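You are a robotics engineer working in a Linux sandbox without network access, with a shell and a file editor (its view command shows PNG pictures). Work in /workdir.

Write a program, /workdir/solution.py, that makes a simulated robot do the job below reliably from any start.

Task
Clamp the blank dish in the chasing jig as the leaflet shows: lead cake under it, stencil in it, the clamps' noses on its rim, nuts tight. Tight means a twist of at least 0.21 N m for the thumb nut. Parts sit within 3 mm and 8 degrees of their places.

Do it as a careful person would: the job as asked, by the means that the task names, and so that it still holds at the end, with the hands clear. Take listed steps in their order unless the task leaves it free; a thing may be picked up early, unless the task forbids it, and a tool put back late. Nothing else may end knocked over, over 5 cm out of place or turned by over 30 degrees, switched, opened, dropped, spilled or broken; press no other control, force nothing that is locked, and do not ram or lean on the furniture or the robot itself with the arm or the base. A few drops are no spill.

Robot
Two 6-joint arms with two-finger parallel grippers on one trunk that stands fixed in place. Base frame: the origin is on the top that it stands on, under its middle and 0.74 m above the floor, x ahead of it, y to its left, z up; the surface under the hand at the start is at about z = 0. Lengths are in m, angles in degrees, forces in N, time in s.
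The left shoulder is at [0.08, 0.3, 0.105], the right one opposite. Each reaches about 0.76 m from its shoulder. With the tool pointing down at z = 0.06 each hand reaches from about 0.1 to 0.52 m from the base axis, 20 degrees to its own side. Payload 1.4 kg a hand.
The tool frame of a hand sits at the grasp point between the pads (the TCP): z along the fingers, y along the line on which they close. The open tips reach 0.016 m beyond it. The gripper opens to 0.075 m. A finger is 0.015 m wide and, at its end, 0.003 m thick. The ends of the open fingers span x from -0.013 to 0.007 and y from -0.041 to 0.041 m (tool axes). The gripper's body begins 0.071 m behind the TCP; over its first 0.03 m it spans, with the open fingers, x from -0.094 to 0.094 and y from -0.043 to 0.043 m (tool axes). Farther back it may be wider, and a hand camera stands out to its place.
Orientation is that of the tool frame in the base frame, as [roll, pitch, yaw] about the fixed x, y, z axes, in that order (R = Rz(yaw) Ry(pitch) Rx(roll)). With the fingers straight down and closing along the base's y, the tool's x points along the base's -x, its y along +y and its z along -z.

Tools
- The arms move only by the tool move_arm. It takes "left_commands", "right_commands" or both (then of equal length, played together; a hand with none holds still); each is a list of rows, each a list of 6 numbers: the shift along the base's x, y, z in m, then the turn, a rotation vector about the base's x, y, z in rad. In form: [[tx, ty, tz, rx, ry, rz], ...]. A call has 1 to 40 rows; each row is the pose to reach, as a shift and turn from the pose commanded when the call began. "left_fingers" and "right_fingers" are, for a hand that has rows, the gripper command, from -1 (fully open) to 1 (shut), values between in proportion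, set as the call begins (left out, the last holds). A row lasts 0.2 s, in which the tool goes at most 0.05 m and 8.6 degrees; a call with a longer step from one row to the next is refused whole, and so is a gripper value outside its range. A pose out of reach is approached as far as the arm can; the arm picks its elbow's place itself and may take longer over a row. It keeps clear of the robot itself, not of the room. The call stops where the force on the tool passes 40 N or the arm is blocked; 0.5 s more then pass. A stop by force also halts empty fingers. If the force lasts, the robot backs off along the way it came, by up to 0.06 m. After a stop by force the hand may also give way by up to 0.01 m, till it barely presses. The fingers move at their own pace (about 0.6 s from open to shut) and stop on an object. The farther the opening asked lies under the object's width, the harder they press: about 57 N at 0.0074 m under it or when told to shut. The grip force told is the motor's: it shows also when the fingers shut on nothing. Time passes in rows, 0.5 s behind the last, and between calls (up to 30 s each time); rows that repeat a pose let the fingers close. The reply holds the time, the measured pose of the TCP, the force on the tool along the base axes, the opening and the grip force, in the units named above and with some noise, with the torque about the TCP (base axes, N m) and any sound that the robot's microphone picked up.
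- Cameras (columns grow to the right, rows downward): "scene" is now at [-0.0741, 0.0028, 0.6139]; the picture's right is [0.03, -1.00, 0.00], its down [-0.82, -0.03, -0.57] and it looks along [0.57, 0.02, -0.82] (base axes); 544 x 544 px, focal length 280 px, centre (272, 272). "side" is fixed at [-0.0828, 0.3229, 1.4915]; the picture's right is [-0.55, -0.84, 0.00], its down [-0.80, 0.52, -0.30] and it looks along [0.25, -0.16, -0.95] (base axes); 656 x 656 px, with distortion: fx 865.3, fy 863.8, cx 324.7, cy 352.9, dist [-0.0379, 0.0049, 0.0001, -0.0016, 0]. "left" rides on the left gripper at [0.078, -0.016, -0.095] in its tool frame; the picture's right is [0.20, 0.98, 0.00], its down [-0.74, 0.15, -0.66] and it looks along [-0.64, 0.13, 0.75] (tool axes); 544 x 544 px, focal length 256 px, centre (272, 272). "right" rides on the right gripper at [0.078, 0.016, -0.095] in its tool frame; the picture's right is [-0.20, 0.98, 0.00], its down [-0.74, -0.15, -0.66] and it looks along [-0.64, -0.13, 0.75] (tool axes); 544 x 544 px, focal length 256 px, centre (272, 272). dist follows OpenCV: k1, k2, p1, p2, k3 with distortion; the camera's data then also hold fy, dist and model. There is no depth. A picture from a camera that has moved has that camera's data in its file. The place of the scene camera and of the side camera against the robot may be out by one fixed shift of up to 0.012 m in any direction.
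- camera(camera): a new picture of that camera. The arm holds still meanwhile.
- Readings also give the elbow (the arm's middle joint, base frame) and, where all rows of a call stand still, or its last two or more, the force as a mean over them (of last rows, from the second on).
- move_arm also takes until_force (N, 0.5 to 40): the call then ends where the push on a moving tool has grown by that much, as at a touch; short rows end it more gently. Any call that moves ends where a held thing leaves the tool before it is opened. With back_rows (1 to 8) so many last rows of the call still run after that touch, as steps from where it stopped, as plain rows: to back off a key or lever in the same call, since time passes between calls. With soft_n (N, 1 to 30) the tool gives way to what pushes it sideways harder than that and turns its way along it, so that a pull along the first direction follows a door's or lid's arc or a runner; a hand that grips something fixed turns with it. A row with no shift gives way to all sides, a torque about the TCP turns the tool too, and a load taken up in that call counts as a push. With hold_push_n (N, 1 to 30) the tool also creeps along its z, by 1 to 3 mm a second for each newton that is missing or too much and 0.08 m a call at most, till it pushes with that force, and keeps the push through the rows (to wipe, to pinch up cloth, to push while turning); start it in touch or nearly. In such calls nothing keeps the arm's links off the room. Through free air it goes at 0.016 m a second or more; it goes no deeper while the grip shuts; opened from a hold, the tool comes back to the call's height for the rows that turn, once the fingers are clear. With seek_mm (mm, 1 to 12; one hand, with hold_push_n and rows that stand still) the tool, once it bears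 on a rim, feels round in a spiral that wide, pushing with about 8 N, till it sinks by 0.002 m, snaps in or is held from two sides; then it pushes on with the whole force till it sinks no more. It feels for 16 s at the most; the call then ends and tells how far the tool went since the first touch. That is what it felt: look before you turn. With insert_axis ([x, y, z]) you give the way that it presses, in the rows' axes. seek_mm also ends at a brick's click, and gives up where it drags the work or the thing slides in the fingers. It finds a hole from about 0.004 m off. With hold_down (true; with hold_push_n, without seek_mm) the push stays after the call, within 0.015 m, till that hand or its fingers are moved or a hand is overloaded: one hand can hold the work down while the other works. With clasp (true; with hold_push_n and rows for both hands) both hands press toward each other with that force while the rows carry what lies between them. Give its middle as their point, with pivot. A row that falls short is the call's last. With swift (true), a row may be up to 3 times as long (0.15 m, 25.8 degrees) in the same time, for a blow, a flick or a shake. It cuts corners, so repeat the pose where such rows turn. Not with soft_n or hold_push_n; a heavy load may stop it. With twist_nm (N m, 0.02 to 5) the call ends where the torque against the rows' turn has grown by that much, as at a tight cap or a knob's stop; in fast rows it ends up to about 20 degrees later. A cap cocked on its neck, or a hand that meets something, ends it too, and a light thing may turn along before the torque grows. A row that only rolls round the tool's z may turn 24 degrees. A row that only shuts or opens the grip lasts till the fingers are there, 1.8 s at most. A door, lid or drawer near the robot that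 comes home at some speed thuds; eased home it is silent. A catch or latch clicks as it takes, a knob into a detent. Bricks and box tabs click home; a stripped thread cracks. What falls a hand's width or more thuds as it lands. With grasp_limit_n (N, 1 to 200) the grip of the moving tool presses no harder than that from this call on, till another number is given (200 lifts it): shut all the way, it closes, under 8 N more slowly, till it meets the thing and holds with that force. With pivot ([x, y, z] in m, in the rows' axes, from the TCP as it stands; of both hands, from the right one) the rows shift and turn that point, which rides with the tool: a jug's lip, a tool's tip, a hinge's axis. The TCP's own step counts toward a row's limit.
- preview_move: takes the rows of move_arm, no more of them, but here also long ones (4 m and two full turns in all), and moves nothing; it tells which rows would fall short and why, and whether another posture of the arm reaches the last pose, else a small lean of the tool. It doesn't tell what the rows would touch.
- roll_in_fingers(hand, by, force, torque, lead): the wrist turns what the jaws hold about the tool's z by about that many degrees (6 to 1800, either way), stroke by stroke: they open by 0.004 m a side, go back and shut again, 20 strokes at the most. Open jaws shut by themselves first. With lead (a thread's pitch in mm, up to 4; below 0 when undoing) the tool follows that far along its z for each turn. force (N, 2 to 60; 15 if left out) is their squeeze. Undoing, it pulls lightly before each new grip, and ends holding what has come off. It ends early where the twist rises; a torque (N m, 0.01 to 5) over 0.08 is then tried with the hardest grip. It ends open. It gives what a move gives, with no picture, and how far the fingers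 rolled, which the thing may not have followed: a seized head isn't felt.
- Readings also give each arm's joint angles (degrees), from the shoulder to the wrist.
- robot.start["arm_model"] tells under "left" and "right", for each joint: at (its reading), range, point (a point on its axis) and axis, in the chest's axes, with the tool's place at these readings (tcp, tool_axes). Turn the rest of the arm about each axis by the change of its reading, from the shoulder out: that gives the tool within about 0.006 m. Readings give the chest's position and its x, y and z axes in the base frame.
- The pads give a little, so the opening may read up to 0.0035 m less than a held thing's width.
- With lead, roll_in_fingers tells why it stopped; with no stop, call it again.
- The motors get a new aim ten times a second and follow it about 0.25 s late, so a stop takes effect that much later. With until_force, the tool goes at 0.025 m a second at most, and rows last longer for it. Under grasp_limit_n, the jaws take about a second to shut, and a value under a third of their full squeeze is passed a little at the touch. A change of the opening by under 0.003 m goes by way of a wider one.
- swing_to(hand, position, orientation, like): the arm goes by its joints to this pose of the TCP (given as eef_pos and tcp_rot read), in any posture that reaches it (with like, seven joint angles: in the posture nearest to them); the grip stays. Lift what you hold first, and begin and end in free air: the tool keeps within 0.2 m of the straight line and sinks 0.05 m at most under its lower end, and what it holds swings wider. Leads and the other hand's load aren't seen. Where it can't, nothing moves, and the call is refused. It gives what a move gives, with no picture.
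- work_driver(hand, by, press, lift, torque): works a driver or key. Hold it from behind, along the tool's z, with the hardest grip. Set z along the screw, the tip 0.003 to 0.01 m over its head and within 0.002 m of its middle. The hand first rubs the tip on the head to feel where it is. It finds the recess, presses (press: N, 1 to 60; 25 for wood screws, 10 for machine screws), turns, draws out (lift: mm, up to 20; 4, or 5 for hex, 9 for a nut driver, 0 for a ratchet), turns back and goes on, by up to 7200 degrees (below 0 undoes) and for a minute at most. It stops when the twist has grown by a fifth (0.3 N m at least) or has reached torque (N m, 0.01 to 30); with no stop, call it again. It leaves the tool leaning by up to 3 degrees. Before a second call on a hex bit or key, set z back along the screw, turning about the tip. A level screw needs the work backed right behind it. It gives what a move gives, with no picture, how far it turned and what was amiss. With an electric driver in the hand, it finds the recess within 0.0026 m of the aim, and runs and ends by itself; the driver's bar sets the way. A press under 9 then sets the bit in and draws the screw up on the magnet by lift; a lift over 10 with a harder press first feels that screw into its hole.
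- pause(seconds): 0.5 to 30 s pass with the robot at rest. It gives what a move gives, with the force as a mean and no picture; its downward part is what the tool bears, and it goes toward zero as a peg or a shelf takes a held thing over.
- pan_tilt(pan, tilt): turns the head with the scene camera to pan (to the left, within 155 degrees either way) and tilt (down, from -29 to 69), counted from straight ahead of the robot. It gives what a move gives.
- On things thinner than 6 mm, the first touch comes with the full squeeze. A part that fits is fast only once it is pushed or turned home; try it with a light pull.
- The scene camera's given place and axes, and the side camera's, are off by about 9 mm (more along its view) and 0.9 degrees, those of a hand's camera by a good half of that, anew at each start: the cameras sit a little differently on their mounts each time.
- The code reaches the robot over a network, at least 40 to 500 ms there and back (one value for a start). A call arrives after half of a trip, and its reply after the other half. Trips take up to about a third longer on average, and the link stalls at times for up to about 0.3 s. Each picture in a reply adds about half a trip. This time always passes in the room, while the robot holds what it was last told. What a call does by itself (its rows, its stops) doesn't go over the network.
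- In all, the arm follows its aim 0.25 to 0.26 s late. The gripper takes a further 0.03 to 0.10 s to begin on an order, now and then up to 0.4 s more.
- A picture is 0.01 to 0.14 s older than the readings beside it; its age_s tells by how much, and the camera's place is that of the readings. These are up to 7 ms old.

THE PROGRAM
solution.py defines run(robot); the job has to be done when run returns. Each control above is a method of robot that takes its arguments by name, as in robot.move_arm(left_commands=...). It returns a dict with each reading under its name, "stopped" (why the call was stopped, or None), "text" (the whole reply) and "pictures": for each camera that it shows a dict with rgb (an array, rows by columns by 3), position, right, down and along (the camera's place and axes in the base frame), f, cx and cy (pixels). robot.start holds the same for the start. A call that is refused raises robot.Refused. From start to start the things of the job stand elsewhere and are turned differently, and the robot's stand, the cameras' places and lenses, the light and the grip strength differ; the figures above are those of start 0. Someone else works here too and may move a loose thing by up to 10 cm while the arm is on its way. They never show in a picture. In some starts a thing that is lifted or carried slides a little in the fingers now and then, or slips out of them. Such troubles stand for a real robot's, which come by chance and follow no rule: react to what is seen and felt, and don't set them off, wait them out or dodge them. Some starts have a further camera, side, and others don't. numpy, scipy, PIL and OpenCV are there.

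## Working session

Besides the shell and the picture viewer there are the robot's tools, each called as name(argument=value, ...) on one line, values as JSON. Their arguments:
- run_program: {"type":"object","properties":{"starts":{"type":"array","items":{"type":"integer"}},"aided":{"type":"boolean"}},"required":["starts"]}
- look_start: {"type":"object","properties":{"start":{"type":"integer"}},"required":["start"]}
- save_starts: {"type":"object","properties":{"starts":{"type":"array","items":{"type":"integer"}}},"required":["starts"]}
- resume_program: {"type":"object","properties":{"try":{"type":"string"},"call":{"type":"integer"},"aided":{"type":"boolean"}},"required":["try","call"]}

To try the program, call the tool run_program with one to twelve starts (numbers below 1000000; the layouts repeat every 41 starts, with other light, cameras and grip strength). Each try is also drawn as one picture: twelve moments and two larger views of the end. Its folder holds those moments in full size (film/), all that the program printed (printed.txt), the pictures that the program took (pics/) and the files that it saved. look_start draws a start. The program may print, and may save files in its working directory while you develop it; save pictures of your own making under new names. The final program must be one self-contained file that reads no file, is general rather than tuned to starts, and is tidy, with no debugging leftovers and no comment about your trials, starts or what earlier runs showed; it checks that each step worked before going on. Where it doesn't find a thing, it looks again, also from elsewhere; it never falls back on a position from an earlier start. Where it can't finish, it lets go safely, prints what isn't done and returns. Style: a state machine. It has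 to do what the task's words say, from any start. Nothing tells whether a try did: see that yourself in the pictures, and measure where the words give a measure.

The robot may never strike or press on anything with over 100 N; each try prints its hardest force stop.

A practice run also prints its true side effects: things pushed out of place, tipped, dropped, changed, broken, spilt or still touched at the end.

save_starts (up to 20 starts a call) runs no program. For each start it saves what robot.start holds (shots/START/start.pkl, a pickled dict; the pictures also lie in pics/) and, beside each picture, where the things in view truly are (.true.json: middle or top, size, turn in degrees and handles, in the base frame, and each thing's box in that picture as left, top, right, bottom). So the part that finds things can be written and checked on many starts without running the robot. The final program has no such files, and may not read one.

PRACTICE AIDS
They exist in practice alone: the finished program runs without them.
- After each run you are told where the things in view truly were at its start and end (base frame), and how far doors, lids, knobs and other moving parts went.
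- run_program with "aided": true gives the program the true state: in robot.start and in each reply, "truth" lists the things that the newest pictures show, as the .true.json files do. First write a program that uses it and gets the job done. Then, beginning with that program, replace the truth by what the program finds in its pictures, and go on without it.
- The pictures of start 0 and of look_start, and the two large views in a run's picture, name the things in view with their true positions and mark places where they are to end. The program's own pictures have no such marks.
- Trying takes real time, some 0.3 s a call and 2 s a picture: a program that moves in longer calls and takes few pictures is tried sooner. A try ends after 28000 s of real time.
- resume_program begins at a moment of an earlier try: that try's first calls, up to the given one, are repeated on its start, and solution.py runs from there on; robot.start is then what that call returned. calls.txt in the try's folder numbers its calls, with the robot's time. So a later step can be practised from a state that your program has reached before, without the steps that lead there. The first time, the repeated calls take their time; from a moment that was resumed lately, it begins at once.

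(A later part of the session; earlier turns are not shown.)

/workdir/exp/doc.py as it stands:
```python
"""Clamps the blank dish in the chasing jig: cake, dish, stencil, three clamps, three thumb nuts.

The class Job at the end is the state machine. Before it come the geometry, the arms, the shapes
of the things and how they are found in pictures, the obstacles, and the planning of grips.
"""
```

run_program(starts=[2,19,45,46,50,51,52,61,63,69], aided=true)

```text
start 2: the program ran to its end; ended at 1643 s after 688 calls; force stops 0; side effects: none; picture: runs/030_start2/film.png
truly, at the start (base frame, m): lead cake middle [0.385, -0.011, 0.007], turned -161.0 degrees; blank dish middle [0.204, -0.071, 0.016], turned -102.0 degrees; scale stencil middle [0.372, 0.148, 0.018], turned -83.0 degrees; strap clamp middle [0.192, -0.39, 0.006], turned -143.0 degrees; strap clamp middle [0.214, -0.494, 0.006], turned 158.0 degrees; strap clamp middle [0.336, -0.597, 0.006], turned -48.0 degrees; thumb nut middle [0.064, -0.484, 0.008], turned 169.0 degrees; thumb nut middle [0.437, -0.695, 0.008], turned 86.0 degrees; thumb nut middle [0.102, -0.625, 0.008], turned -2.0 degrees
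truly, at the end (base frame, m): lead cake middle [0.335, -0.27, 0.023], turned 154.0 degrees; blank dish middle [0.335, -0.27, 0.04], turned -164.0 degrees; scale stencil middle [0.337, -0.269, 0.052], turned -128.0 degrees; strap clamp middle [0.29, -0.347, 0.062], turned -120.0 degrees; strap clamp middle [0.291, -0.193, 0.062], turned 119.0 degrees; strap clamp middle [0.424, -0.27, 0.062], turned 0.0 degrees; thumb nut middle [0.423, -0.27, 0.076], turned -92.0 degrees; thumb nut middle [0.291, -0.346, 0.076], turned 106.0 degrees; thumb nut middle [0.291, -0.194, 0.076], turned 50.0 degrees
The dish is clamped in the jig.

start 19: the program ran to its end; ended at 1834 s after 705 calls; force stops 0; side effects: none; picture: runs/030_start19/film.png
truly, at the start (base frame, m): lead cake middle [0.242, 0.209, 0.007], turned 124.0 degrees; blank dish middle [0.189, 0.071, 0.016], turned -176.0 degrees; scale stencil middle [0.457, 0.075, 0.018], turned 59.0 degrees; strap clamp middle [0.319, -0.383, 0.006], turned 71.0 degrees; strap clamp middle [0.541, -0.573, 0.006], turned 97.0 degrees; strap clamp middle [0.375, -0.424, 0.006], turned -88.0 degrees; thumb nut middle [0.167, -0.069, 0.008], turned 149.0 degrees; thumb nut middle [0.133, -0.368, 0.008], turned -68.0 degrees; thumb nut middle [0.454, -0.384, 0.008], turned -172.0 degrees; jig leaflet middle [0.625, -0.251, 0.133], turned -92.0 degrees
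truly, at the end (base frame, m): lead cake middle [0.334, -0.17, 0.023], turned 94.0 degrees; blank dish middle [0.335, -0.169, 0.04], turned 168.0 degrees; scale stencil middle [0.335, -0.17, 0.052], turned 43.0 degrees; strap clamp middle [0.423, -0.17, 0.062], turned 2.0 degrees; strap clamp middle [0.29, -0.247, 0.062], turned -120.0 degrees; strap clamp middle [0.29, -0.093, 0.062], turned 120.0 degrees; thumb nut middle [0.423, -0.17, 0.076], turned 44.0 degrees; thumb nut middle [0.291, -0.246, 0.076], turned 170.0 degrees; thumb nut middle [0.291, -0.094, 0.076], turned -98.0 degrees
The dish is clamped in the jig.

start 45: the program ran to its end; ended at 2100 s after 836 calls; force stops 0; side effects: none; picture: runs/030_start45/film.png
truly, at the start (base frame, m): lead cake middle [0.177, 0.463, 0.007], turned 116.0 degrees; blank dish middle [0.344, 0.363, 0.016], turned -162.0 degrees; scale stencil middle [0.487, 0.588, 0.018], turned -128.0 degrees; strap clamp middle [0.289, -0.193, 0.006], turned 37.0 degrees; strap clamp middle [0.301, -0.293, 0.006], turned -129.0 degrees; strap clamp middle [0.234, -0.315, 0.006], turned -81.0 degrees; thumb nut middle [0.278, -0.095, 0.008], turned 73.0 degrees; thumb nut middle [0.336, -0.084, 0.008], turned -121.0 degrees; thumb nut middle [0.438, -0.119, 0.008], turned -89.0 degrees; jig leaflet middle [0.591, 0.211, 0.133], turned -99.0 degrees
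truly, at the end (base frame, m): lead cake middle [0.334, 0.13, 0.023], turned 35.0 degrees; blank dish middle [0.334, 0.129, 0.04], turned 154.0 degrees; scale stencil middle [0.335, 0.13, 0.052], turned 171.0 degrees; strap clamp middle [0.29, 0.208, 0.062], turned 120.0 degrees; strap clamp middle [0.423, 0.13, 0.062], turned 0.0 degrees; strap clamp middle [0.291, 0.054, 0.062], turned -120.0 degrees; thumb nut middle [0.423, 0.13, 0.076], turned 92.0 degrees; thumb nut middle [0.291, 0.206, 0.076], turned -149.0 degrees; thumb nut middle [0.291, 0.054, 0.076], turned -114.0 degrees
carry: the left arm stopped: stopped in row 10 (left hand): the held thing left the tool; the commanded pose is now the measured one
The cake has slipped out.
insert: the left arm stopped: stopped in row 10 (left hand): the held thing left the tool; the commanded pose is now the measured one
The cake has slipped out.
grasp: the cake is not where it was
grasp: the cake is not where it was
The dish is clamped in the jig.

start 46: the program ran to its end; ended at 2385 s after 991 calls; force stops 0; side effects: none; picture: runs/030_start46/film.png
truly, at the start (base frame, m): lead cake middle [0.617, 0.564, 0.007], turned 31.0 degrees; blank dish middle [0.38, 0.464, 0.016], turned -91.0 degrees; scale stencil middle [0.699, 0.452, 0.018], turned 143.0 degrees; strap clamp middle [0.189, 0.121, 0.006], turned -33.0 degrees; strap clamp middle [0.027, 0.135, 0.006], turned -7.0 degrees; strap clamp middle [0.268, 0.094, 0.006], turned -180.0 degrees; thumb nut middle [0.177, -0.035, 0.008], turned -170.0 degrees; thumb nut middle [0.205, 0.043, 0.008], turned 90.0 degrees; thumb nut middle [0.137, 0.195, 0.008], turned -34.0 degrees; jig leaflet middle [0.627, 0.09, 0.133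], turned -133.0 degrees
truly, at the end (base frame, m): lead cake middle [0.4, 0.208, 0.023], turned -54.0 degrees; blank dish middle [0.399, 0.208, 0.04], turned -139.0 degrees; scale stencil middle [0.399, 0.207, 0.052], turned 127.0 degrees; strap clamp middle [0.462, 0.146, 0.062], turned -45.0 degrees; strap clamp middle [0.313, 0.186, 0.062], turned -165.0 degrees; strap clamp middle [0.423, 0.294, 0.062], turned 74.0 degrees; thumb nut middle [0.422, 0.294, 0.076], turned -128.0 degrees; thumb nut middle [0.462, 0.146, 0.076], turned 79.0 degrees; thumb nut middle [0.315, 0.186, 0.076], turned 157.0 degrees; green star die middle [-0.47, -0.548, 0.025], turned -133.0 degrees; blue ring die middle [-0.467, -0.636, 0.025], turned 139.0 degrees; white line die middle [-0.513, -0.59, 0.025], turned -38.0 degrees
approach: no grip of the cake holds up to a close look
approach: no grip of the cake holds up to a close look
approach: no grip of the cake holds up to a close look
approach: no grip of the cake holds up to a close look
approach: no grip of the cake holds up to a close look
approach: no grip of the cake holds up to a close look
grasp: the stencil is not where it was
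approach: the left arm stopped: out of reach
grasp: the left arm stopped: out of reach
grasp: the left arm stopped: stopped in row 1 (left hand): the arm was blocked (arm near the robot's body); the commanded pose is now the measured one
grasp: the left arm stopped: out of reach
The dish is clamped in the jig.

start 50: the program ran to its end; ended at 1897 s after 751 calls; force stops 0; side effects: none; picture: runs/030_start50/film.png
truly, at the start (base frame, m): lead cake middle [0.178, 0.209, 0.007], turned -63.0 degrees; blank dish middle [0.308, 0.198, 0.016], turned 88.0 degrees; scale stencil middle [0.514, 0.371, 0.018], turned 11.0 degrees; strap clamp middle [0.444, -0.29, 0.006], turned -123.0 degrees; strap clamp middle [0.203, -0.451, 0.006], turned -77.0 degrees; strap clamp middle [0.302, -0.246, 0.006], turned -140.0 degrees; thumb nut middle [0.215, -0.163, 0.008], turned 93.0 degrees; thumb nut middle [0.229, -0.34, 0.008], turned 112.0 degrees; thumb nut middle [0.136, -0.125, 0.008], turned -51.0 degrees; jig leaflet middle [0.628, -0.157, 0.133], turned -91.0 degrees
truly, at the end (base frame, m): lead cake middle [0.334, -0.07, 0.023], turned -139.0 degrees; blank dish middle [0.335, -0.071, 0.04], turned 13.0 degrees; scale stencil middle [0.335, -0.071, 0.052], turned -50.0 degrees; strap clamp middle [0.423, -0.069, 0.062], turned 0.0 degrees; strap clamp middle [0.29, -0.148, 0.062], turned -120.0 degrees; strap clamp middle [0.291, 0.006, 0.062], turned 119.0 degrees; thumb nut middle [0.291, -0.146, 0.076], turned 102.0 degrees; thumb nut middle [0.423, -0.07, 0.076], turned 152.0 degrees; thumb nut middle [0.291, 0.006, 0.076], turned -84.0 degrees
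The dish is clamped in the jig.

start 51: the program ran to its end; ended at 1755 s after 702 calls; force stops 0; side effects: none; picture: runs/030_start51/film.png
truly, at the start (base frame, m): lead cake middle [0.115, 0.694, 0.007], turned -100.0 degrees; blank dish middle [-0.021, 0.489, 0.016], turned -102.0 degrees; scale stencil middle [0.338, 0.598, 0.018], turned -170.0 degrees; strap clamp middle [0.32, 0.049, 0.006], turned 2.0 degrees; strap clamp middle [0.07, -0.096, 0.006], turned -89.0 degrees; strap clamp middle [0.174, 0.183, 0.006], turned -32.0 degrees; thumb nut middle [0.193, -0.033, 0.008], turned -120.0 degrees; thumb nut middle [0.271, 0.162, 0.008], turned -3.0 degrees; thumb nut middle [0.385, 0.231, 0.008], turned -6.0 degrees; jig leaflet middle [0.551, 0.351, 0.133], turned -90.0 degrees
truly, at the end (base frame, m): lead cake middle [0.235, 0.33, 0.023], turned -129.0 degrees; blank dish middle [0.237, 0.33, 0.04], turned -163.0 degrees; scale stencil middle [0.236, 0.329, 0.052], turned 158.0 degrees; strap clamp middle [0.19, 0.254, 0.062], turned -120.0 degrees; strap clamp middle [0.323, 0.33, 0.062], turned 0.0 degrees; strap clamp middle [0.19, 0.406, 0.062], turned 120.0 degrees; thumb nut middle [0.191, 0.406, 0.076], turned -33.0 degrees; thumb nut middle [0.323, 0.33, 0.076], turned 34.0 degrees; thumb nut middle [0.191, 0.254, 0.076], turned -17.0 degrees
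The dish is clamped in the jig.

start 52: the program ran to its end; ended at 1693 s after 698 calls; force stops 0; side effects: none; picture: runs/030_start52/film.png
truly, at the start (base frame, m): lead cake middle [0.187, 0.193, 0.007], turned 100.0 degrees; blank dish middle [0.191, 0.041, 0.016], turned 34.0 degrees; scale stencil middle [0.488, 0.235, 0.018], turned -154.0 degrees; strap clamp middle [0.184, -0.562, 0.006], turned -75.0 degrees; strap clamp middle [0.399, -0.395, 0.006], turned -78.0 degrees; strap clamp middle [0.411, -0.466, 0.006], turned -179.0 degrees; thumb nut middle [0.126, -0.223, 0.008], turned -75.0 degrees; thumb nut middle [0.151, -0.398, 0.008], turned -163.0 degrees; thumb nut middle [0.349, -0.415, 0.008], turned 113.0 degrees; jig leaflet middle [0.65, -0.123, 0.133], turned -93.0 degrees
truly, at the end (base frame, m): lead cake middle [0.335, -0.17, 0.023], turned 70.0 degrees; blank dish middle [0.336, -0.17, 0.04], turned 0.0 degrees; scale stencil middle [0.335, -0.17, 0.052], turned 131.0 degrees; strap clamp middle [0.29, -0.247, 0.062], turned -121.0 degrees; strap clamp middle [0.423, -0.17, 0.062], turned 0.0 degrees; strap clamp middle [0.29, -0.093, 0.062], turned 120.0 degrees; thumb nut middle [0.291, -0.246, 0.076], turned 164.0 degrees; thumb nut middle [0.291, -0.094, 0.076], turned -131.0 degrees; thumb nut middle [0.423, -0.17, 0.076], turned 92.0 degrees
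approach: the right arm stopped: out of reach
The dish is clamped in the jig.

start 61: the program ran to its end; ended at 1845 s after 763 calls; force stops 0; side effects: none; picture: runs/030_start61/film.png
truly, at the start (base frame, m): lead cake middle [0.485, 0.589, 0.007], turned 134.0 degrees; blank dish middle [0.396, 0.429, 0.016], turned -20.0 degrees; scale stencil middle [0.751, 0.47, 0.018], turned 6.0 degrees; strap clamp middle [0.231, 0.168, 0.006], turned -40.0 degrees; strap clamp middle [0.156, 0.121, 0.006], turned -145.0 degrees; strap clamp middle [0.179, 0.331, 0.006], turned -152.0 degrees; thumb nut middle [0.2, -0.087, 0.008], turned -62.0 degrees; thumb nut middle [0.352, -0.091, 0.008], turned 165.0 degrees; thumb nut middle [0.167, -0.206, 0.008], turned -105.0 degrees; jig leaflet middle [0.657, 0.059, 0.133], turned -146.0 degrees
truly, at the end (base frame, m): lead cake middle [0.399, 0.208, 0.023], turned 90.0 degrees; blank dish middle [0.4, 0.208, 0.04], turned -17.0 degrees; scale stencil middle [0.4, 0.208, 0.052], turned -27.0 degrees; strap clamp middle [0.422, 0.294, 0.062], turned 74.0 degrees; strap clamp middle [0.461, 0.147, 0.062], turned -45.0 degrees; strap clamp middle [0.313, 0.186, 0.062], turned -165.0 degrees; thumb nut middle [0.315, 0.186, 0.076], turned -39.0 degrees; thumb nut middle [0.462, 0.146, 0.076], turned 133.0 degrees; thumb nut middle [0.422, 0.294, 0.076], turned -76.0 degrees; blue ring die middle [-0.467, -0.636, 0.025], turned 139.0 degrees; green star die middle [-0.47, -0.548, 0.025], turned -133.0 degrees; white line die middle [-0.513, -0.59, 0.025], turned -38.0 degrees; yellow dot die middle [-0.509, -0.679, 0.025], turned 132.0 degrees
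The dish is clamped in the jig.

start 63: the program ran to its end; ended at 1977 s after 721 calls; force stops 0; side effects: none; picture: runs/030_start63/film.png
truly, at the start (base frame, m): lead cake middle [0.168, 0.702, 0.007], turned 22.0 degrees; blank dish middle [0.128, 0.478, 0.016], turned -171.0 degrees; scale stencil middle [0.388, 0.611, 0.018], turned 152.0 degrees; strap clamp middle [0.308, 0.053, 0.006], turned -110.0 degrees; strap clamp middle [0.471, 0.022, 0.006], turned 158.0 degrees; strap clamp middle [0.179, 0.153, 0.006], turned -8.0 degrees; thumb nut middle [0.453, 0.179, 0.008], turned 69.0 degrees; thumb nut middle [0.292, 0.153, 0.008], turned -162.0 degrees; thumb nut middle [0.238, -0.104, 0.008], turned 126.0 degrees; jig leaflet middle [0.592, 0.276, 0.133], turned -90.0 degrees
truly, at the end (base frame, m): lead cake middle [0.335, 0.33, 0.023], turned -96.0 degrees; blank dish middle [0.336, 0.33, 0.04], turned -154.0 degrees; scale stencil middle [0.336, 0.329, 0.052], turned 107.0 degrees; strap clamp middle [0.425, 0.33, 0.062], turned -1.0 degrees; strap clamp middle [0.29, 0.406, 0.062], turned 120.0 degrees; strap clamp middle [0.29, 0.254, 0.062], turned -120.0 degrees; thumb nut middle [0.291, 0.254, 0.076], turned -73.0 degrees; thumb nut middle [0.291, 0.406, 0.076], turned -151.0 degrees; thumb nut middle [0.423, 0.33, 0.076], turned 168.0 degrees
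carry: the left arm stopped: stopped in row 18 (left hand): the held thing left the tool; the commanded pose is now the measured one
The cake has slipped out.
carry: the left arm stopped: stopped in row 11 (left hand): the held thing left the tool; the commanded pose is now the measured one
The nut has slipped out.
The dish is clamped in the jig.

start 69: the program ran to its end; ended at 1853 s after 688 calls; force stops 0; side effects: none; picture: runs/030_start69/film.png
truly, at the start (base frame, m): lead cake middle [0.27, 0.737, 0.007], turned -107.0 degrees; blank dish middle [0.137, 0.474, 0.016], turned 84.0 degrees; scale stencil middle [0.439, 0.61, 0.018], turned -101.0 degrees; strap clamp middle [0.355, 0.114, 0.006], turned -55.0 degrees; strap clamp middle [0.134, 0.217, 0.006], turned -106.0 degrees; strap clamp middle [0.101, 0.057, 0.006], turned 178.0 degrees; thumb nut middle [0.291, 0.031, 0.008], turned 109.0 degrees; thumb nut middle [0.404, -0.121, 0.008], turned 67.0 degrees; thumb nut middle [0.448, 0.129, 0.008], turned 120.0 degrees; jig leaflet middle [0.624, 0.264, 0.133], turned -93.0 degrees
truly, at the end (base frame, m): lead cake middle [0.334, 0.33, 0.023], turned -107.0 degrees; blank dish middle [0.335, 0.329, 0.04], turned 55.0 degrees; scale stencil middle [0.335, 0.329, 0.052], turned -135.0 degrees; strap clamp middle [0.29, 0.253, 0.062], turned -121.0 degrees; strap clamp middle [0.29, 0.407, 0.062], turned 120.0 degrees; strap clamp middle [0.423, 0.33, 0.062], turned 2.0 degrees; thumb nut middle [0.291, 0.406, 0.076], turned 152.0 degrees; thumb nut middle [0.423, 0.33, 0.076], turned 76.0 degrees; thumb nut middle [0.291, 0.254, 0.076], turned 102.0 degrees
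The dish is clamped in the jig.
```

```bash
cd /workdir; awk '$1<=100 || /^>>/' runs/030_start46/notes.txt | grep -v -E " (choose|search|view|scene|approach|recover) ?" | sed -n '5,48p' | cut -c1-215; echo; grep -B7 -A3 -E "^>> (grasp|approach): the (left|stencil)" runs/030_start46/notes.txt | grep -v -E "t[0-9]+ (choose|search|approach|recover)$" | cut -c1-200
```

```text
22 t82 right [-0.14  0.76 -0.04  1.89  0.83 -7.76] [  7.54   2.67  -6.1    1.94 -18.83] [-3.2 -1.2 -5.9] [ 0.1  0.1 -0.1] 0.9988468289375305
22 t82 jig [403.8 202.3   0. ] [  0.    0.  -45.6] ['[-1.3 -0.2  0.1] [-0.1  0.1 -0. ]', '[-0.3 -1.  -0.5] [-0.3  0.  -0. ]', '[ 3.3  1.  -0.9] [-0.2 -0.2 -0.3]', '[0.3 0.9 1.4] [ 0.  -0.4  0.1]', '[-1.2 -0.6 -0.4] 
22 t82 survey
36 t126 ca(627,555 q0.95) cl(268,90 q0.78) cl(191,118 q0.81) cl(29,135 q0.83) di(386,457 q0.86) nu(178,-40 q0.88) nu(206,39 q0.88) nu(140,192 q0.87) st(707,443 q0.91)
36 t126 plan cake left [620.1 553.3  20.2] [-180.   42. -165.] 17.2 0.055 False
38 t137 not located [(0.94, 1.0, 'level')]
38 t137 reconsider
38 t137 plan cake left [659.2 592.1  27.2] [138.4   6.7 112.5] 35.7 0.0 [595.8 551.7   0. ] [ 0.  0. -0.]
40 t145 locate [675.3 594.6   0.3] [ 0.  0. -0.] off [11.3 -9.4  0.3] yaw 0 tilt 0 False [(0.93, 1.0, 'level')]
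40 t145 drag
47 t164 pressed [-1.6  1.1 -0.1] [ 1.6 -0.7 -0.7] [ 0.5 -0.  -0.1] [-7.8, -3.2, 8.8]
48 t170 pressed [ -0.2   5.1 -16. ] [ -5.1 -76.5 -45.6] [ 0.7  0.5 -0.5] [11.1, 6.7, 2.9]
49 t174 withdraw
52 t179 plan cake left [653.5 585.9  19.5] [-180.   48. -150.] 24.4 0.055 [397.  587.7   0. ] [0. 0. 0.]
54 t186 locate [660.4 593.7   0.1] [ 0.  0. -0.] off [ 9.4 -5.3  0.1] yaw 0 tilt 0 False [(0.85, 0.9, 'level')]
54 t186 plan cake left [646.5 589.2  27.2] [-138.4    6.7  -67.5] 39.3 0.0 [570.4 593.7   0. ] [ 0.  0. -0.]
56 t192 locate [659.4 591.5   1.4] [ 0.  0. -0.] off [ 8.4 -7.5  1.4] yaw 0 tilt 0 False [(0.76, 0.88, 'level')]
56 t192 plan cake left [653.1 587.8  19.5] [-180.   48. -150.] 25.4 0.055 [397.  587.7   0. ] [0. 0. 0.]
58 t198 locate [663.7 591.    0.8] [ 0.  0. -0.] off [12.7 -8.   0.8] yaw 0 tilt 0 False [(0.86, 0.93, 'level')]
58 t198 plan cake left [649.9 586.5  27.2] [-138.4    6.7  -67.5] 39.3 0.0 [573.7 591.    0. ] [ 0.  0. -0.]
60 t206 locate [658.9 592.1   0.4] [ 0.  0. -0.] off [ 7.9 -6.9  0.4] yaw 0 tilt 0 False [(0.78, 0.89, 'level')]
60 t206 plan cake left [652.6 588.4  19.5] [ 180.   48. -150.] 24.8 0.055 [397.  587.7   0. ] [0. 0. 0.]
62 t213 locate [662.9 590.1   0.4] [ 0.  0. -0.] off [11.9 -8.9  0.4] yaw 0 tilt 0 False [(0.85, 0.9, 'level')]
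64 t220 plan cake left [649.  585.5  27.2] [-138.4    6.7  -67.5] 43.3 0.0 [572.9 590.1   0. ] [ 0.  0. -0.]
66 t224 not located [(0.18, 0.21, 'level')]
66 t224 reconsider
68 t229 reconsidered True False [662.1 588.9   0.6] [ 0.  0. -0.] [(0.9, 0.97, 'level')]
68 t229 plan cake left [648.2 584.4  27.2] [-138.4    6.7  -67.5] 47.3 0.0 [572.1 588.9   0. ] [ 0.  0. -0.]
70 t236 locate [659.5 591.7   0.6] [ 0.  0. -0.] off [ 8.5 -7.3  0.6] yaw 0 tilt 0 False [(0.77, 0.88, 'level')]
70 t236 plan cake left [653.2 588.1  19.5] [-180.   48. -150.] 26.9 0.055 [397.  587.7   0. ] [0. 0. 0.]
72 t242 locate [663.8 589.7   0.6] [ 0.  0. -0.] off [12.8 -9.3  0.6] yaw 0 tilt 0 False [(0.85, 0.93, 'level')]
72 t242 plan cake left [650.  585.2  27.2] [-138.4    6.7  -67.5] 47.3 0.0 [573.8 589.7   0. ] [ 0.  0. -0.]
74 t249 locate [660.1 589.8   0.2] [ 0.  0. -0.] off [ 9.1 -9.2  0.2] yaw 0 tilt 0 False [(0.77, 0.88, 'level')]
74 t249 plan cake left [653.8 586.1  19.5] [ 180.   48. -150.] 25.4 0.055 [397.  587.7   0. ] [0. 0. 0.]
76 t255 locate [661.6 593.6   0.5] [ 0.  0. -0.] off [10.6 -5.4  0.5] yaw 0 tilt 0 False [(0.87, 0.93, 'level')]
76 t255 plan cake left [647.7 589.1  27.2] [-138.4    6.7  -67.5] 47.3 0.0 [571.6 593.6   0. ] [ 0.  0. -0.]
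78 t262 locate [659.1 591.5   0.7] [ 0.  0. -0.] off [ 8.1 -7.5  0.7] yaw 0 tilt 0 False [(0.81, 0.93, 'level')]
82 t271 cl(268,90 q0.78) cl(191,118 q0.81) cl(29,135 q0.83) di(386,457 q0.86) nu(178,-40 q0.88) nu(206,39 q0.88) nu(140,192 q0.87) st(706,444 q1.00) st(783,458 q0.50)
95 t307 ca(661,589 q0.95) cl(268,90 q0.77) cl(190,119 q0.80) cl(28,135 q0.85) di(386,457 q0.86) nu(178,-40 q0.88) nu(206,39 q0.88) nu(140,193 q0.86) st(706,441 q0.91)
95 t307 ca(661,589 q0.95) cl(268,90 q0.77) cl(190,119 q0.80) cl(28,135 q0.85) di(386,457 q0.86) nu(178,-40 q0.88) nu(206,39 q0.88) nu(140,193 q0.86) st(706,441 q0.91)
95 t307 plan cake left [654.6 585.2  19.5] [-180.   48. -150.] 27.7 0.055 [397.  587.7   0. ] [0. 0. 0.]
97 t318 locate [662.  593.8   0.7] [ 0.  0. -0.] off [11.  -5.2  0.7] yaw 0 tilt 0 False [(0.88, 0.94, 'level')]
97 t318 plan cake left [648.2 589.3  27.2] [-138.4    6.7  -67.5] 35.3 0.0 [572.  593.8   0. ] [ 0.  0. -0.]
99 t325 locate [659.  591.3   1.2] [ 0.  0. -0.] off [ 8.  -7.7  1.2] yaw 0 tilt 0 False [(0.75, 0.85, 'level')]

253 t709 jig 253 [-1.   0.6  1.1] [-0.2  0.2 -0.2] 0.68 411
253 t709 seated [-0.7 -1.5  0.1] [-0.2  0.1 -0. ] 0.79 112 true [-7.4  0.6 41. ] tilt 0
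253 t709 plan stencil left [703.4 438.9  33.3] [-180.   54. -165.] 23.1 0.0205 [469.5 413.8   0. ] [ 0.  0. 15.]
255 t715 locate [705.9 443.6   0.3] [ 0.  0. -0.] off [ 6.9 -8.4  0.3] yaw 0 tilt 0 False [(0.93, 0.99, 'level')]
255 t715 grasp
>> grasp: the stencil is not where it was
--
309 t816 home [ 0.5 -1.3  0.6] [-0.5 -0.3 -0.1]
313 t823 inspect
314 t823 jig 314 [-0.5 -0.4  1. ] [-0.1  0.  -0.1] 0.79 290
314 t823 seated [ 1.1 -0.1  0.6] [-0.  -0.6  0. ] 0.8 134 true [-6.7 -0.1 52. ] tilt 0
314 t823 plan clamp left [ 24.2 135.1  18.5] [180.   20.  174.9] 13.3 0.0195 False
>> approach: the left arm stopped: out of reach
--
388 t957 jig 388 [-1.7  1.3  0.8] [0.3 0.  0.2] 0.66 228
388 t957 seated [ 0.4  1.  -0.6] [0.1 0.3 0.2] 0.78 83 true [-52.1  77.9  62. ] tilt 0
388 t957 plan clamp left [ 30.7 134.6  17.3] [180.    0.   -5.1] 12.2 0.0195 False
390 t967 locate [ 34.3 131.1  -1.4] [  0.    0.  173.7] off [ 7.7 -4.  -1.4] yaw 1 tilt 0 False [(0.78, 0.57, 'level'), (0.77, 0.54, 'level'), (0.57, 0.49, 'level'), (0.5, 0.45, 'tipped')]
390 t967 grasp
>> grasp: the left arm stopped: out of reach
394 t979 plan clamp left [ 37.6 130.7  18.2] [180.   10.   -6.3] 10.6 0.0195 False
397 t982 locate [ 33.9 131.2  -1.6] [  0.    0.  173.1] off [ 7.4 -3.8 -1.6] yaw 0 tilt 0 False [(0.75, 0.48, 'level'), (0.75, 0.48, 'level'), (0.53, 0.45, 'level'), (0.51, 0.42, 'tipped')]
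397 t982 grasp
>> grasp: the left arm stopped: stopped in row 1 (left hand): the arm was blocked (arm near the robot's body); the commanded pose is now the measured one
400 t993 plan clamp left [ 35.9 131.   17.3] [180.    0.   -6.9] 11.7 0.0195 False
403 t998 locate [ 33.9 130.   -1.4] [  0.   0. 173.] off [ 7.3 -5.  -1.4] yaw -0 tilt 0 False [(0.76, 0.51, 'level'), (0.76, 0.51, 'level'), (0.57, 0.46, 'level'), (0.55, 0.48, 'tipped')]
403 t998 grasp
>> grasp: the left arm stopped: out of reach
```

```bash
cd /workdir && awk '/held thing left/{f=1} f' runs/030_start45/notes.txt | grep -v -E "t[0-9]+ (choose|search|approach|recover|scene .*)$" | cut -c1-230 | head -75
```

```text
>> carry: the left arm stopped: stopped in row 10 (left hand): the held thing left the tool; the commanded pose is now the measured one
>> The cake has slipped out.
48 t147 retrieve
51 t150 plan cake left [203.6 453.4  20.7] [ 180.   10. -120.] 1.9 0.055 False
53 t156 locate [206.3 455.7   0.4] [0. 0. 0.] off [ 1.3 -0.3  0.4] yaw 0 tilt 0 False [(0.82, 0.85, 'level')]
53 t156 grasp
55 t162 locate [207.  456.3  -0.3] [0. 0. 0.] off [ 2.   0.3 -0.3] yaw 0 tilt 0
58 t168 shut [0.2 0.  0.4 0.2 0.2 0.3] 0.054
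60 t171 hold 60 [-0.3  0.1 -0.4] [-0.2 -0.   0. ] 0.95 61 off [ 2.9 -0.9  0.6] yaw 0 tilt 1
60 t171 carry
61 t177 insert
62 t177 jig 62 [ 0.3 -0.4  1.2] [-0.2  0.1 -0.1] 0.66 433
62 t177 hold 62 [ 0.2  0.  -0.3] [-0.  -0.1  0. ] 0.83 61 off [1.6 0.6 1. ] yaw 0 tilt 0
62 t177 miss [  4.   -0.3 -47.8]
>> insert: the left arm stopped: stopped in row 10 (left hand): the held thing left the tool; the commanded pose is now the measured one
>> The cake has slipped out.
65 t185 retrieve
68 t189 reconsider
70 t194 reconsidered False False [207.  456.3  -0.3] [0. 0. 0.] [(0.11, 0.14, 'level')]
72 t201 cl(298,-292 q0.77) cl(231,-314 q0.84) cl(295,-191 q0.64) di(346,363 q0.93) nu(438,-120 q0.91) nu(278,-95 q0.92) nu(337,-85 q0.91) st(493,587 q0.93)
86 t241 cl(288,-193 q0.85) cl(298,-293 q0.82) cl(231,-314 q0.80) di(346,362 q0.92) nu(276,-94 q0.90) nu(335,-84 q0.90) nu(437,-120 q0.91) st(493,588 q0.93)
86 t241 cl(288,-193 q0.85) cl(298,-293 q0.82) cl(231,-314 q0.80) di(346,362 q0.92) nu(276,-94 q0.90) nu(335,-84 q0.90) nu(437,-120 q0.91) st(493,588 q0.93)
87 t241 cl(288,-193 q0.85) cl(298,-293 q0.82) cl(231,-314 q0.80) di(346,362 q0.92) nu(276,-94 q0.90) nu(335,-84 q0.90) nu(437,-120 q0.91) st(493,588 q0.93)
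89 t251 cl(288,-193 q0.85) cl(298,-293 q0.82) cl(231,-314 q0.80) di(345,362 q1.00) nu(276,-94 q0.90) nu(335,-84 q0.90) nu(437,-120 q0.91) st(493,588 q0.93)
91 t255 cl(288,-193 q0.85) cl(298,-293 q0.82) cl(231,-314 q0.80) di(345,362 q1.00) nu(276,-94 q0.90) nu(335,-84 q0.90) nu(437,-120 q0.91) st(489,588 q0.92)
93 t261 cl(288,-193 q0.85) cl(298,-293 q0.82) cl(231,-314 q0.80) di(345,362 q1.00) nu(276,-94 q0.90) nu(335,-84 q0.90) nu(437,-120 q0.91) st(489,588 q0.92)
95 t266 cl(288,-193 q0.85) cl(298,-293 q0.82) cl(231,-314 q0.80) di(345,362 q1.00) nu(276,-94 q0.90) nu(335,-84 q0.90) nu(437,-120 q0.91) st(490,585 q0.91)
97 t270 cl(288,-193 q0.85) cl(298,-293 q0.82) cl(231,-314 q0.80) di(345,362 q1.00) nu(276,-94 q0.90) nu(335,-84 q0.90) nu(437,-120 q0.91) st(487,587 q0.86)
99 t277 cl(298,-293 q0.82) cl(231,-314 q0.80) cl(288,-196 q0.85) di(345,362 q1.00) nu(276,-94 q0.90) nu(335,-84 q0.90) nu(437,-120 q0.91) st(487,587 q0.86)
101 t282 cl(298,-293 q0.82) cl(231,-314 q0.80) cl(288,-196 q0.85) di(345,362 q1.00) nu(276,-94 q0.90) nu(335,-84 q0.90) nu(439,-118 q0.93) st(487,587 q0.86)
103 t287 cl(298,-293 q0.82) cl(231,-314 q0.80) cl(288,-196 q0.85) di(345,362 q1.00) nu(276,-94 q0.90) nu(335,-84 q0.90) nu(439,-118 q0.93) st(487,587 q0.86)
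107 t304 cl(298,-293 q0.82) cl(231,-314 q0.80) cl(288,-196 q0.85) di(345,362 q1.00) nu(335,-84 q0.90) nu(439,-118 q0.93) nu(276,-94 q0.87) st(487,587 q0.86)
109 t309 cl(298,-293 q0.82) cl(231,-314 q0.80) cl(288,-196 q0.85) di(345,362 q1.00) nu(276,-94 q0.87) nu(337,-84 q0.77) nu(440,-120 q0.91) st(487,587 q0.86)
111 t314 cl(298,-293 q0.82) cl(231,-314 q0.80) cl(288,-196 q0.85) di(345,362 q1.00) nu(276,-94 q0.87) nu(337,-84 q0.77) nu(440,-120 q0.91) st(487,587 q0.86)
112 t314 cl(298,-293 q0.82) cl(231,-314 q0.80) cl(288,-196 q0.85) di(345,362 q1.00) nu(276,-94 q0.87) nu(337,-84 q0.77) nu(440,-120 q0.91) st(487,587 q0.86)
114 t321 cl(299,-293 q1.00) cl(231,-314 q0.81) cl(287,-192 q0.91) di(345,362 q1.00) nu(276,-94 q0.87) nu(440,-120 q0.91) nu(336,-82 q0.92) st(487,587 q0.86)
116 t327 cl(299,-293 q1.00) cl(231,-314 q0.81) cl(287,-192 q0.91) di(345,362 q1.00) nu(276,-94 q0.87) nu(440,-120 q0.91) nu(336,-82 q0.92) st(487,587 q0.86)
120 t344 sift 120 (4, [(0.63, 0.83, 'leaning', '[334.2 130.9  18.1] [ -2.  -12.5   0. ]')])
120 t344 cl(299,-293 q1.00) cl(231,-314 q0.81) cl(287,-192 q0.91) di(345,362 q1.00) nu(276,-94 q0.87) nu(440,-120 q0.91) nu(336,-82 q0.92) st(487,587 q0.86)
122 t352 sift 122 (1, [(0.95, 0.96, 'level', '[337.4 131.4  12.8] [0.  0.1 0. ]'), (0.89, 0.82, 'level', '[336.6 130.9  14.9] [-0. -0.  0.]'), (0.8, 0.88, 'leaning', '[336.3 130.8  14.8] [  -2.7   -4.5 -135.2]')])
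122 t352 ca(337,131 q1.00) cl(299,-293 q1.00) cl(231,-314 q0.81) cl(287,-192 q0.91) di(345,362 q1.00) nu(276,-94 q0.87) nu(336,-82 q0.92) nu(439,-120 q0.93) st(487,587 q0.86)
122 t352 plan cake left [335.1 129.   33.4] [-180.   10. -135.] 5.2 0.055 False
124 t359 locate [336.6 129.5  16.3] [ 0.  0. -0.] off [ 1.6 -0.5  0.3] yaw 0 tilt 0 False [(0.9, 0.95, 'level'), (0.89, 0.93, 'level'), (0.77, 0.91, 'leaning')]
124 t359 plan cake left [334.7 129.   36.2] [ 180.    0. -165.] 2.8 0.055 False
126 t364 locate [336.8 130.9  15.4] [ 0.  0. -0.] off [ 1.8  0.9 -0.6] yaw 0 tilt 0 False [(0.88, 0.85, 'level'), (0.88, 0.84, 'level'), (0.78, 0.9, 'leaning')]
126 t364 grasp
>> grasp: the cake is not where it was
130 t375 plan cake left [333.4 130.9  36.1] [-180.   10.  180.] 3.2 0.055 False
132 t377 locate [336.7 129.9  16.4] [ 0.  0. -0.] off [ 1.7 -0.1  0.4] yaw 0 tilt 0 False [(0.88, 0.91, 'level'), (0.88, 0.9, 'level'), (0.78, 0.95, 'leaning')]
132 t377 grasp
>> grasp: the cake is not where it was
136 t389 plan cake left [336.1 129.9  37.1] [180. -10. 180.] 3.8 0.055 False
138 t391 not located []
138 t391 reconsider
140 t396 reconsidered True False [338.1 127.8  13.4] [ 0.  0. -0.] [(0.94, 0.98, 'level'), (0.87, 0.85, 'level'), (0.71, 0.79, 'leaning')]
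140 t396 plan cake left [335.8 131.8  34.4] [180.  20. 120.] 6.3 0.055 False
142 t402 locate [336.8 129.8  16.4] [0. 0. 0.] off [ 1.8 -0.2  0.4] yaw 0 tilt 0 False [(0.86, 0.91, 'level'), (0.86, 0.9, 'level'), (0.75, 0.91, 'leaning')]
142 t402 grasp
144 t407 locate [338.1 129.8  16.1] [0. 0. 0.] off [ 3.1 -0.2  0.1] yaw 0 tilt 0
152 t420 shut [ 1.6 -0.3  2.3  0.6 -0.  -0.1] 0.0535
154 t424 hold 154 [ 0.3  0.2 -0.5] [ 0.2 -0.1 -0.1] 0.86 64 off [2.1 0.1 1.3] yaw 0 tilt 1
154 t424 carry
155 t426 insert
156 t426 jig 156 [ 0.9 -0.2  1.5] [-0.  -0.2  0. ] 0.65 357
156 t426 hold 156 [ 0.1 -0.1 -0.1] [ 0.  0. -0.] 0.94 65 off [2.  0.4 0.8] yaw 0 tilt 0
156 t426 miss [  1.1  -0.9 -43.3]
159 t432 jig 159 [1.5 0.2 1.3] [ 0.2 -0.  -0. ] 0.62 243
159 t432 hold 159 [ 0.1 -0.  -0.2] [ 0. -0. -0.] 0.99 65 off [2.  0.9 0.6] yaw 0 tilt 1
159 t432 miss [ 0.8 -0.2 -0.3]
160 t435 dipped [-1.  -1.  -0.3] [-0.1  0.4 -0.1]
160 t435 home [-1.  -1.  -0.3] [-0.1  0.4 -0.1]
164 t442 inspect
165 t442 jig 165 [0.1 0.3 0.9] [-0.1  0.  -0.1] 0.68 395
165 t442 seated [-0.5  0.1 -0.5] [0.2 0.6 0. ] 0.86 78 true [-2.3 -0.3 23. ] tilt 0
165 t442 plan dish left [309.9 420.1  27.6] [-171.    0. -150.] 0.7 0.0045000000000000005 False
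```

```bash
cd /workdir; ls; cat mkfinal.sh; wc -l src/*.py; grep -n "close_to" src/*.py
```

```text
__pycache__
exp
mk.sh
mkfinal.sh
old
pics
runs
shots
solution.py
src
start0
tools
v
#!/bin/bash
cd /workdir; (cat exp/doc.py; cat src/[a-z]_*.py | grep -v '#DEV$') > solution.py
python3 - <<'P'
import re, ast
s = open('/workdir/solution.py').read().rstrip('\n') + '\n'
open('/workdir/solution.py', 'w').write(s)
ast.parse(s)
for w in ('note', 'show', 'VERBOSE', 'SHORT', 'TORQUES', 'VIEWS', r'self\.last', 'DEV', 'pickle', 'truth', r'open\(', r'\.index\b', r'\.log\b'):
    for m in re.finditer(r'^.*\b' + w + r'.*$', s, re.M):
        if w not in ('show',) or 'show(' in m[0]: print(w, '|', m[0][:150])
names = re.findall(r'^(?:def|class) (\w+)|^    def (\w+)', s, re.M)
for n in {a or b for a, b in names} | set(re.findall(r'\b[A-Z][A-Z_]{2,}\b', s)):
    if len(re.findall(r'\b' + n + r'\b', s)) < 2 and not n.startswith('__'): print('unused', n)
print(len(s.splitlines()), 'lines; longest', max(map(len, s.splitlines())))
P
   113 src/a_geometry.py
   194 src/b_shapes.py
   191 src/c_vision.py
   328 src/d_arm.py
    41 src/e_calib.py
   139 src/f_space.py
   204 src/g_find.py
   241 src/h_plan.py
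   144 src/i_world.py
   609 src/j_job.py
  2204 total
src/a_geometry.py:104:def close_to(a, b, distance, angle):
src/j_job.py:151:            if attempt > 1 and part.tipped == tipped and close_to(before, resting(part.pose), 3 * MM, 4 * DEG):
src/j_job.py:157:            if self.plan.arm is arm and close_to(plan.tool, self.plan.tool, 15 * MM, 20 * DEG):
src/j_job.py:206:        if not there or part.tipped or not close_to(part.pose @ turn, self.plan.tool, 20 * MM, 30 * DEG):
src/j_job.py:231:        askew = not close_to(frame(PAD), self.hold @ grip.tool @ frame(PAD), 9 * MM, 15 * DEG)
```

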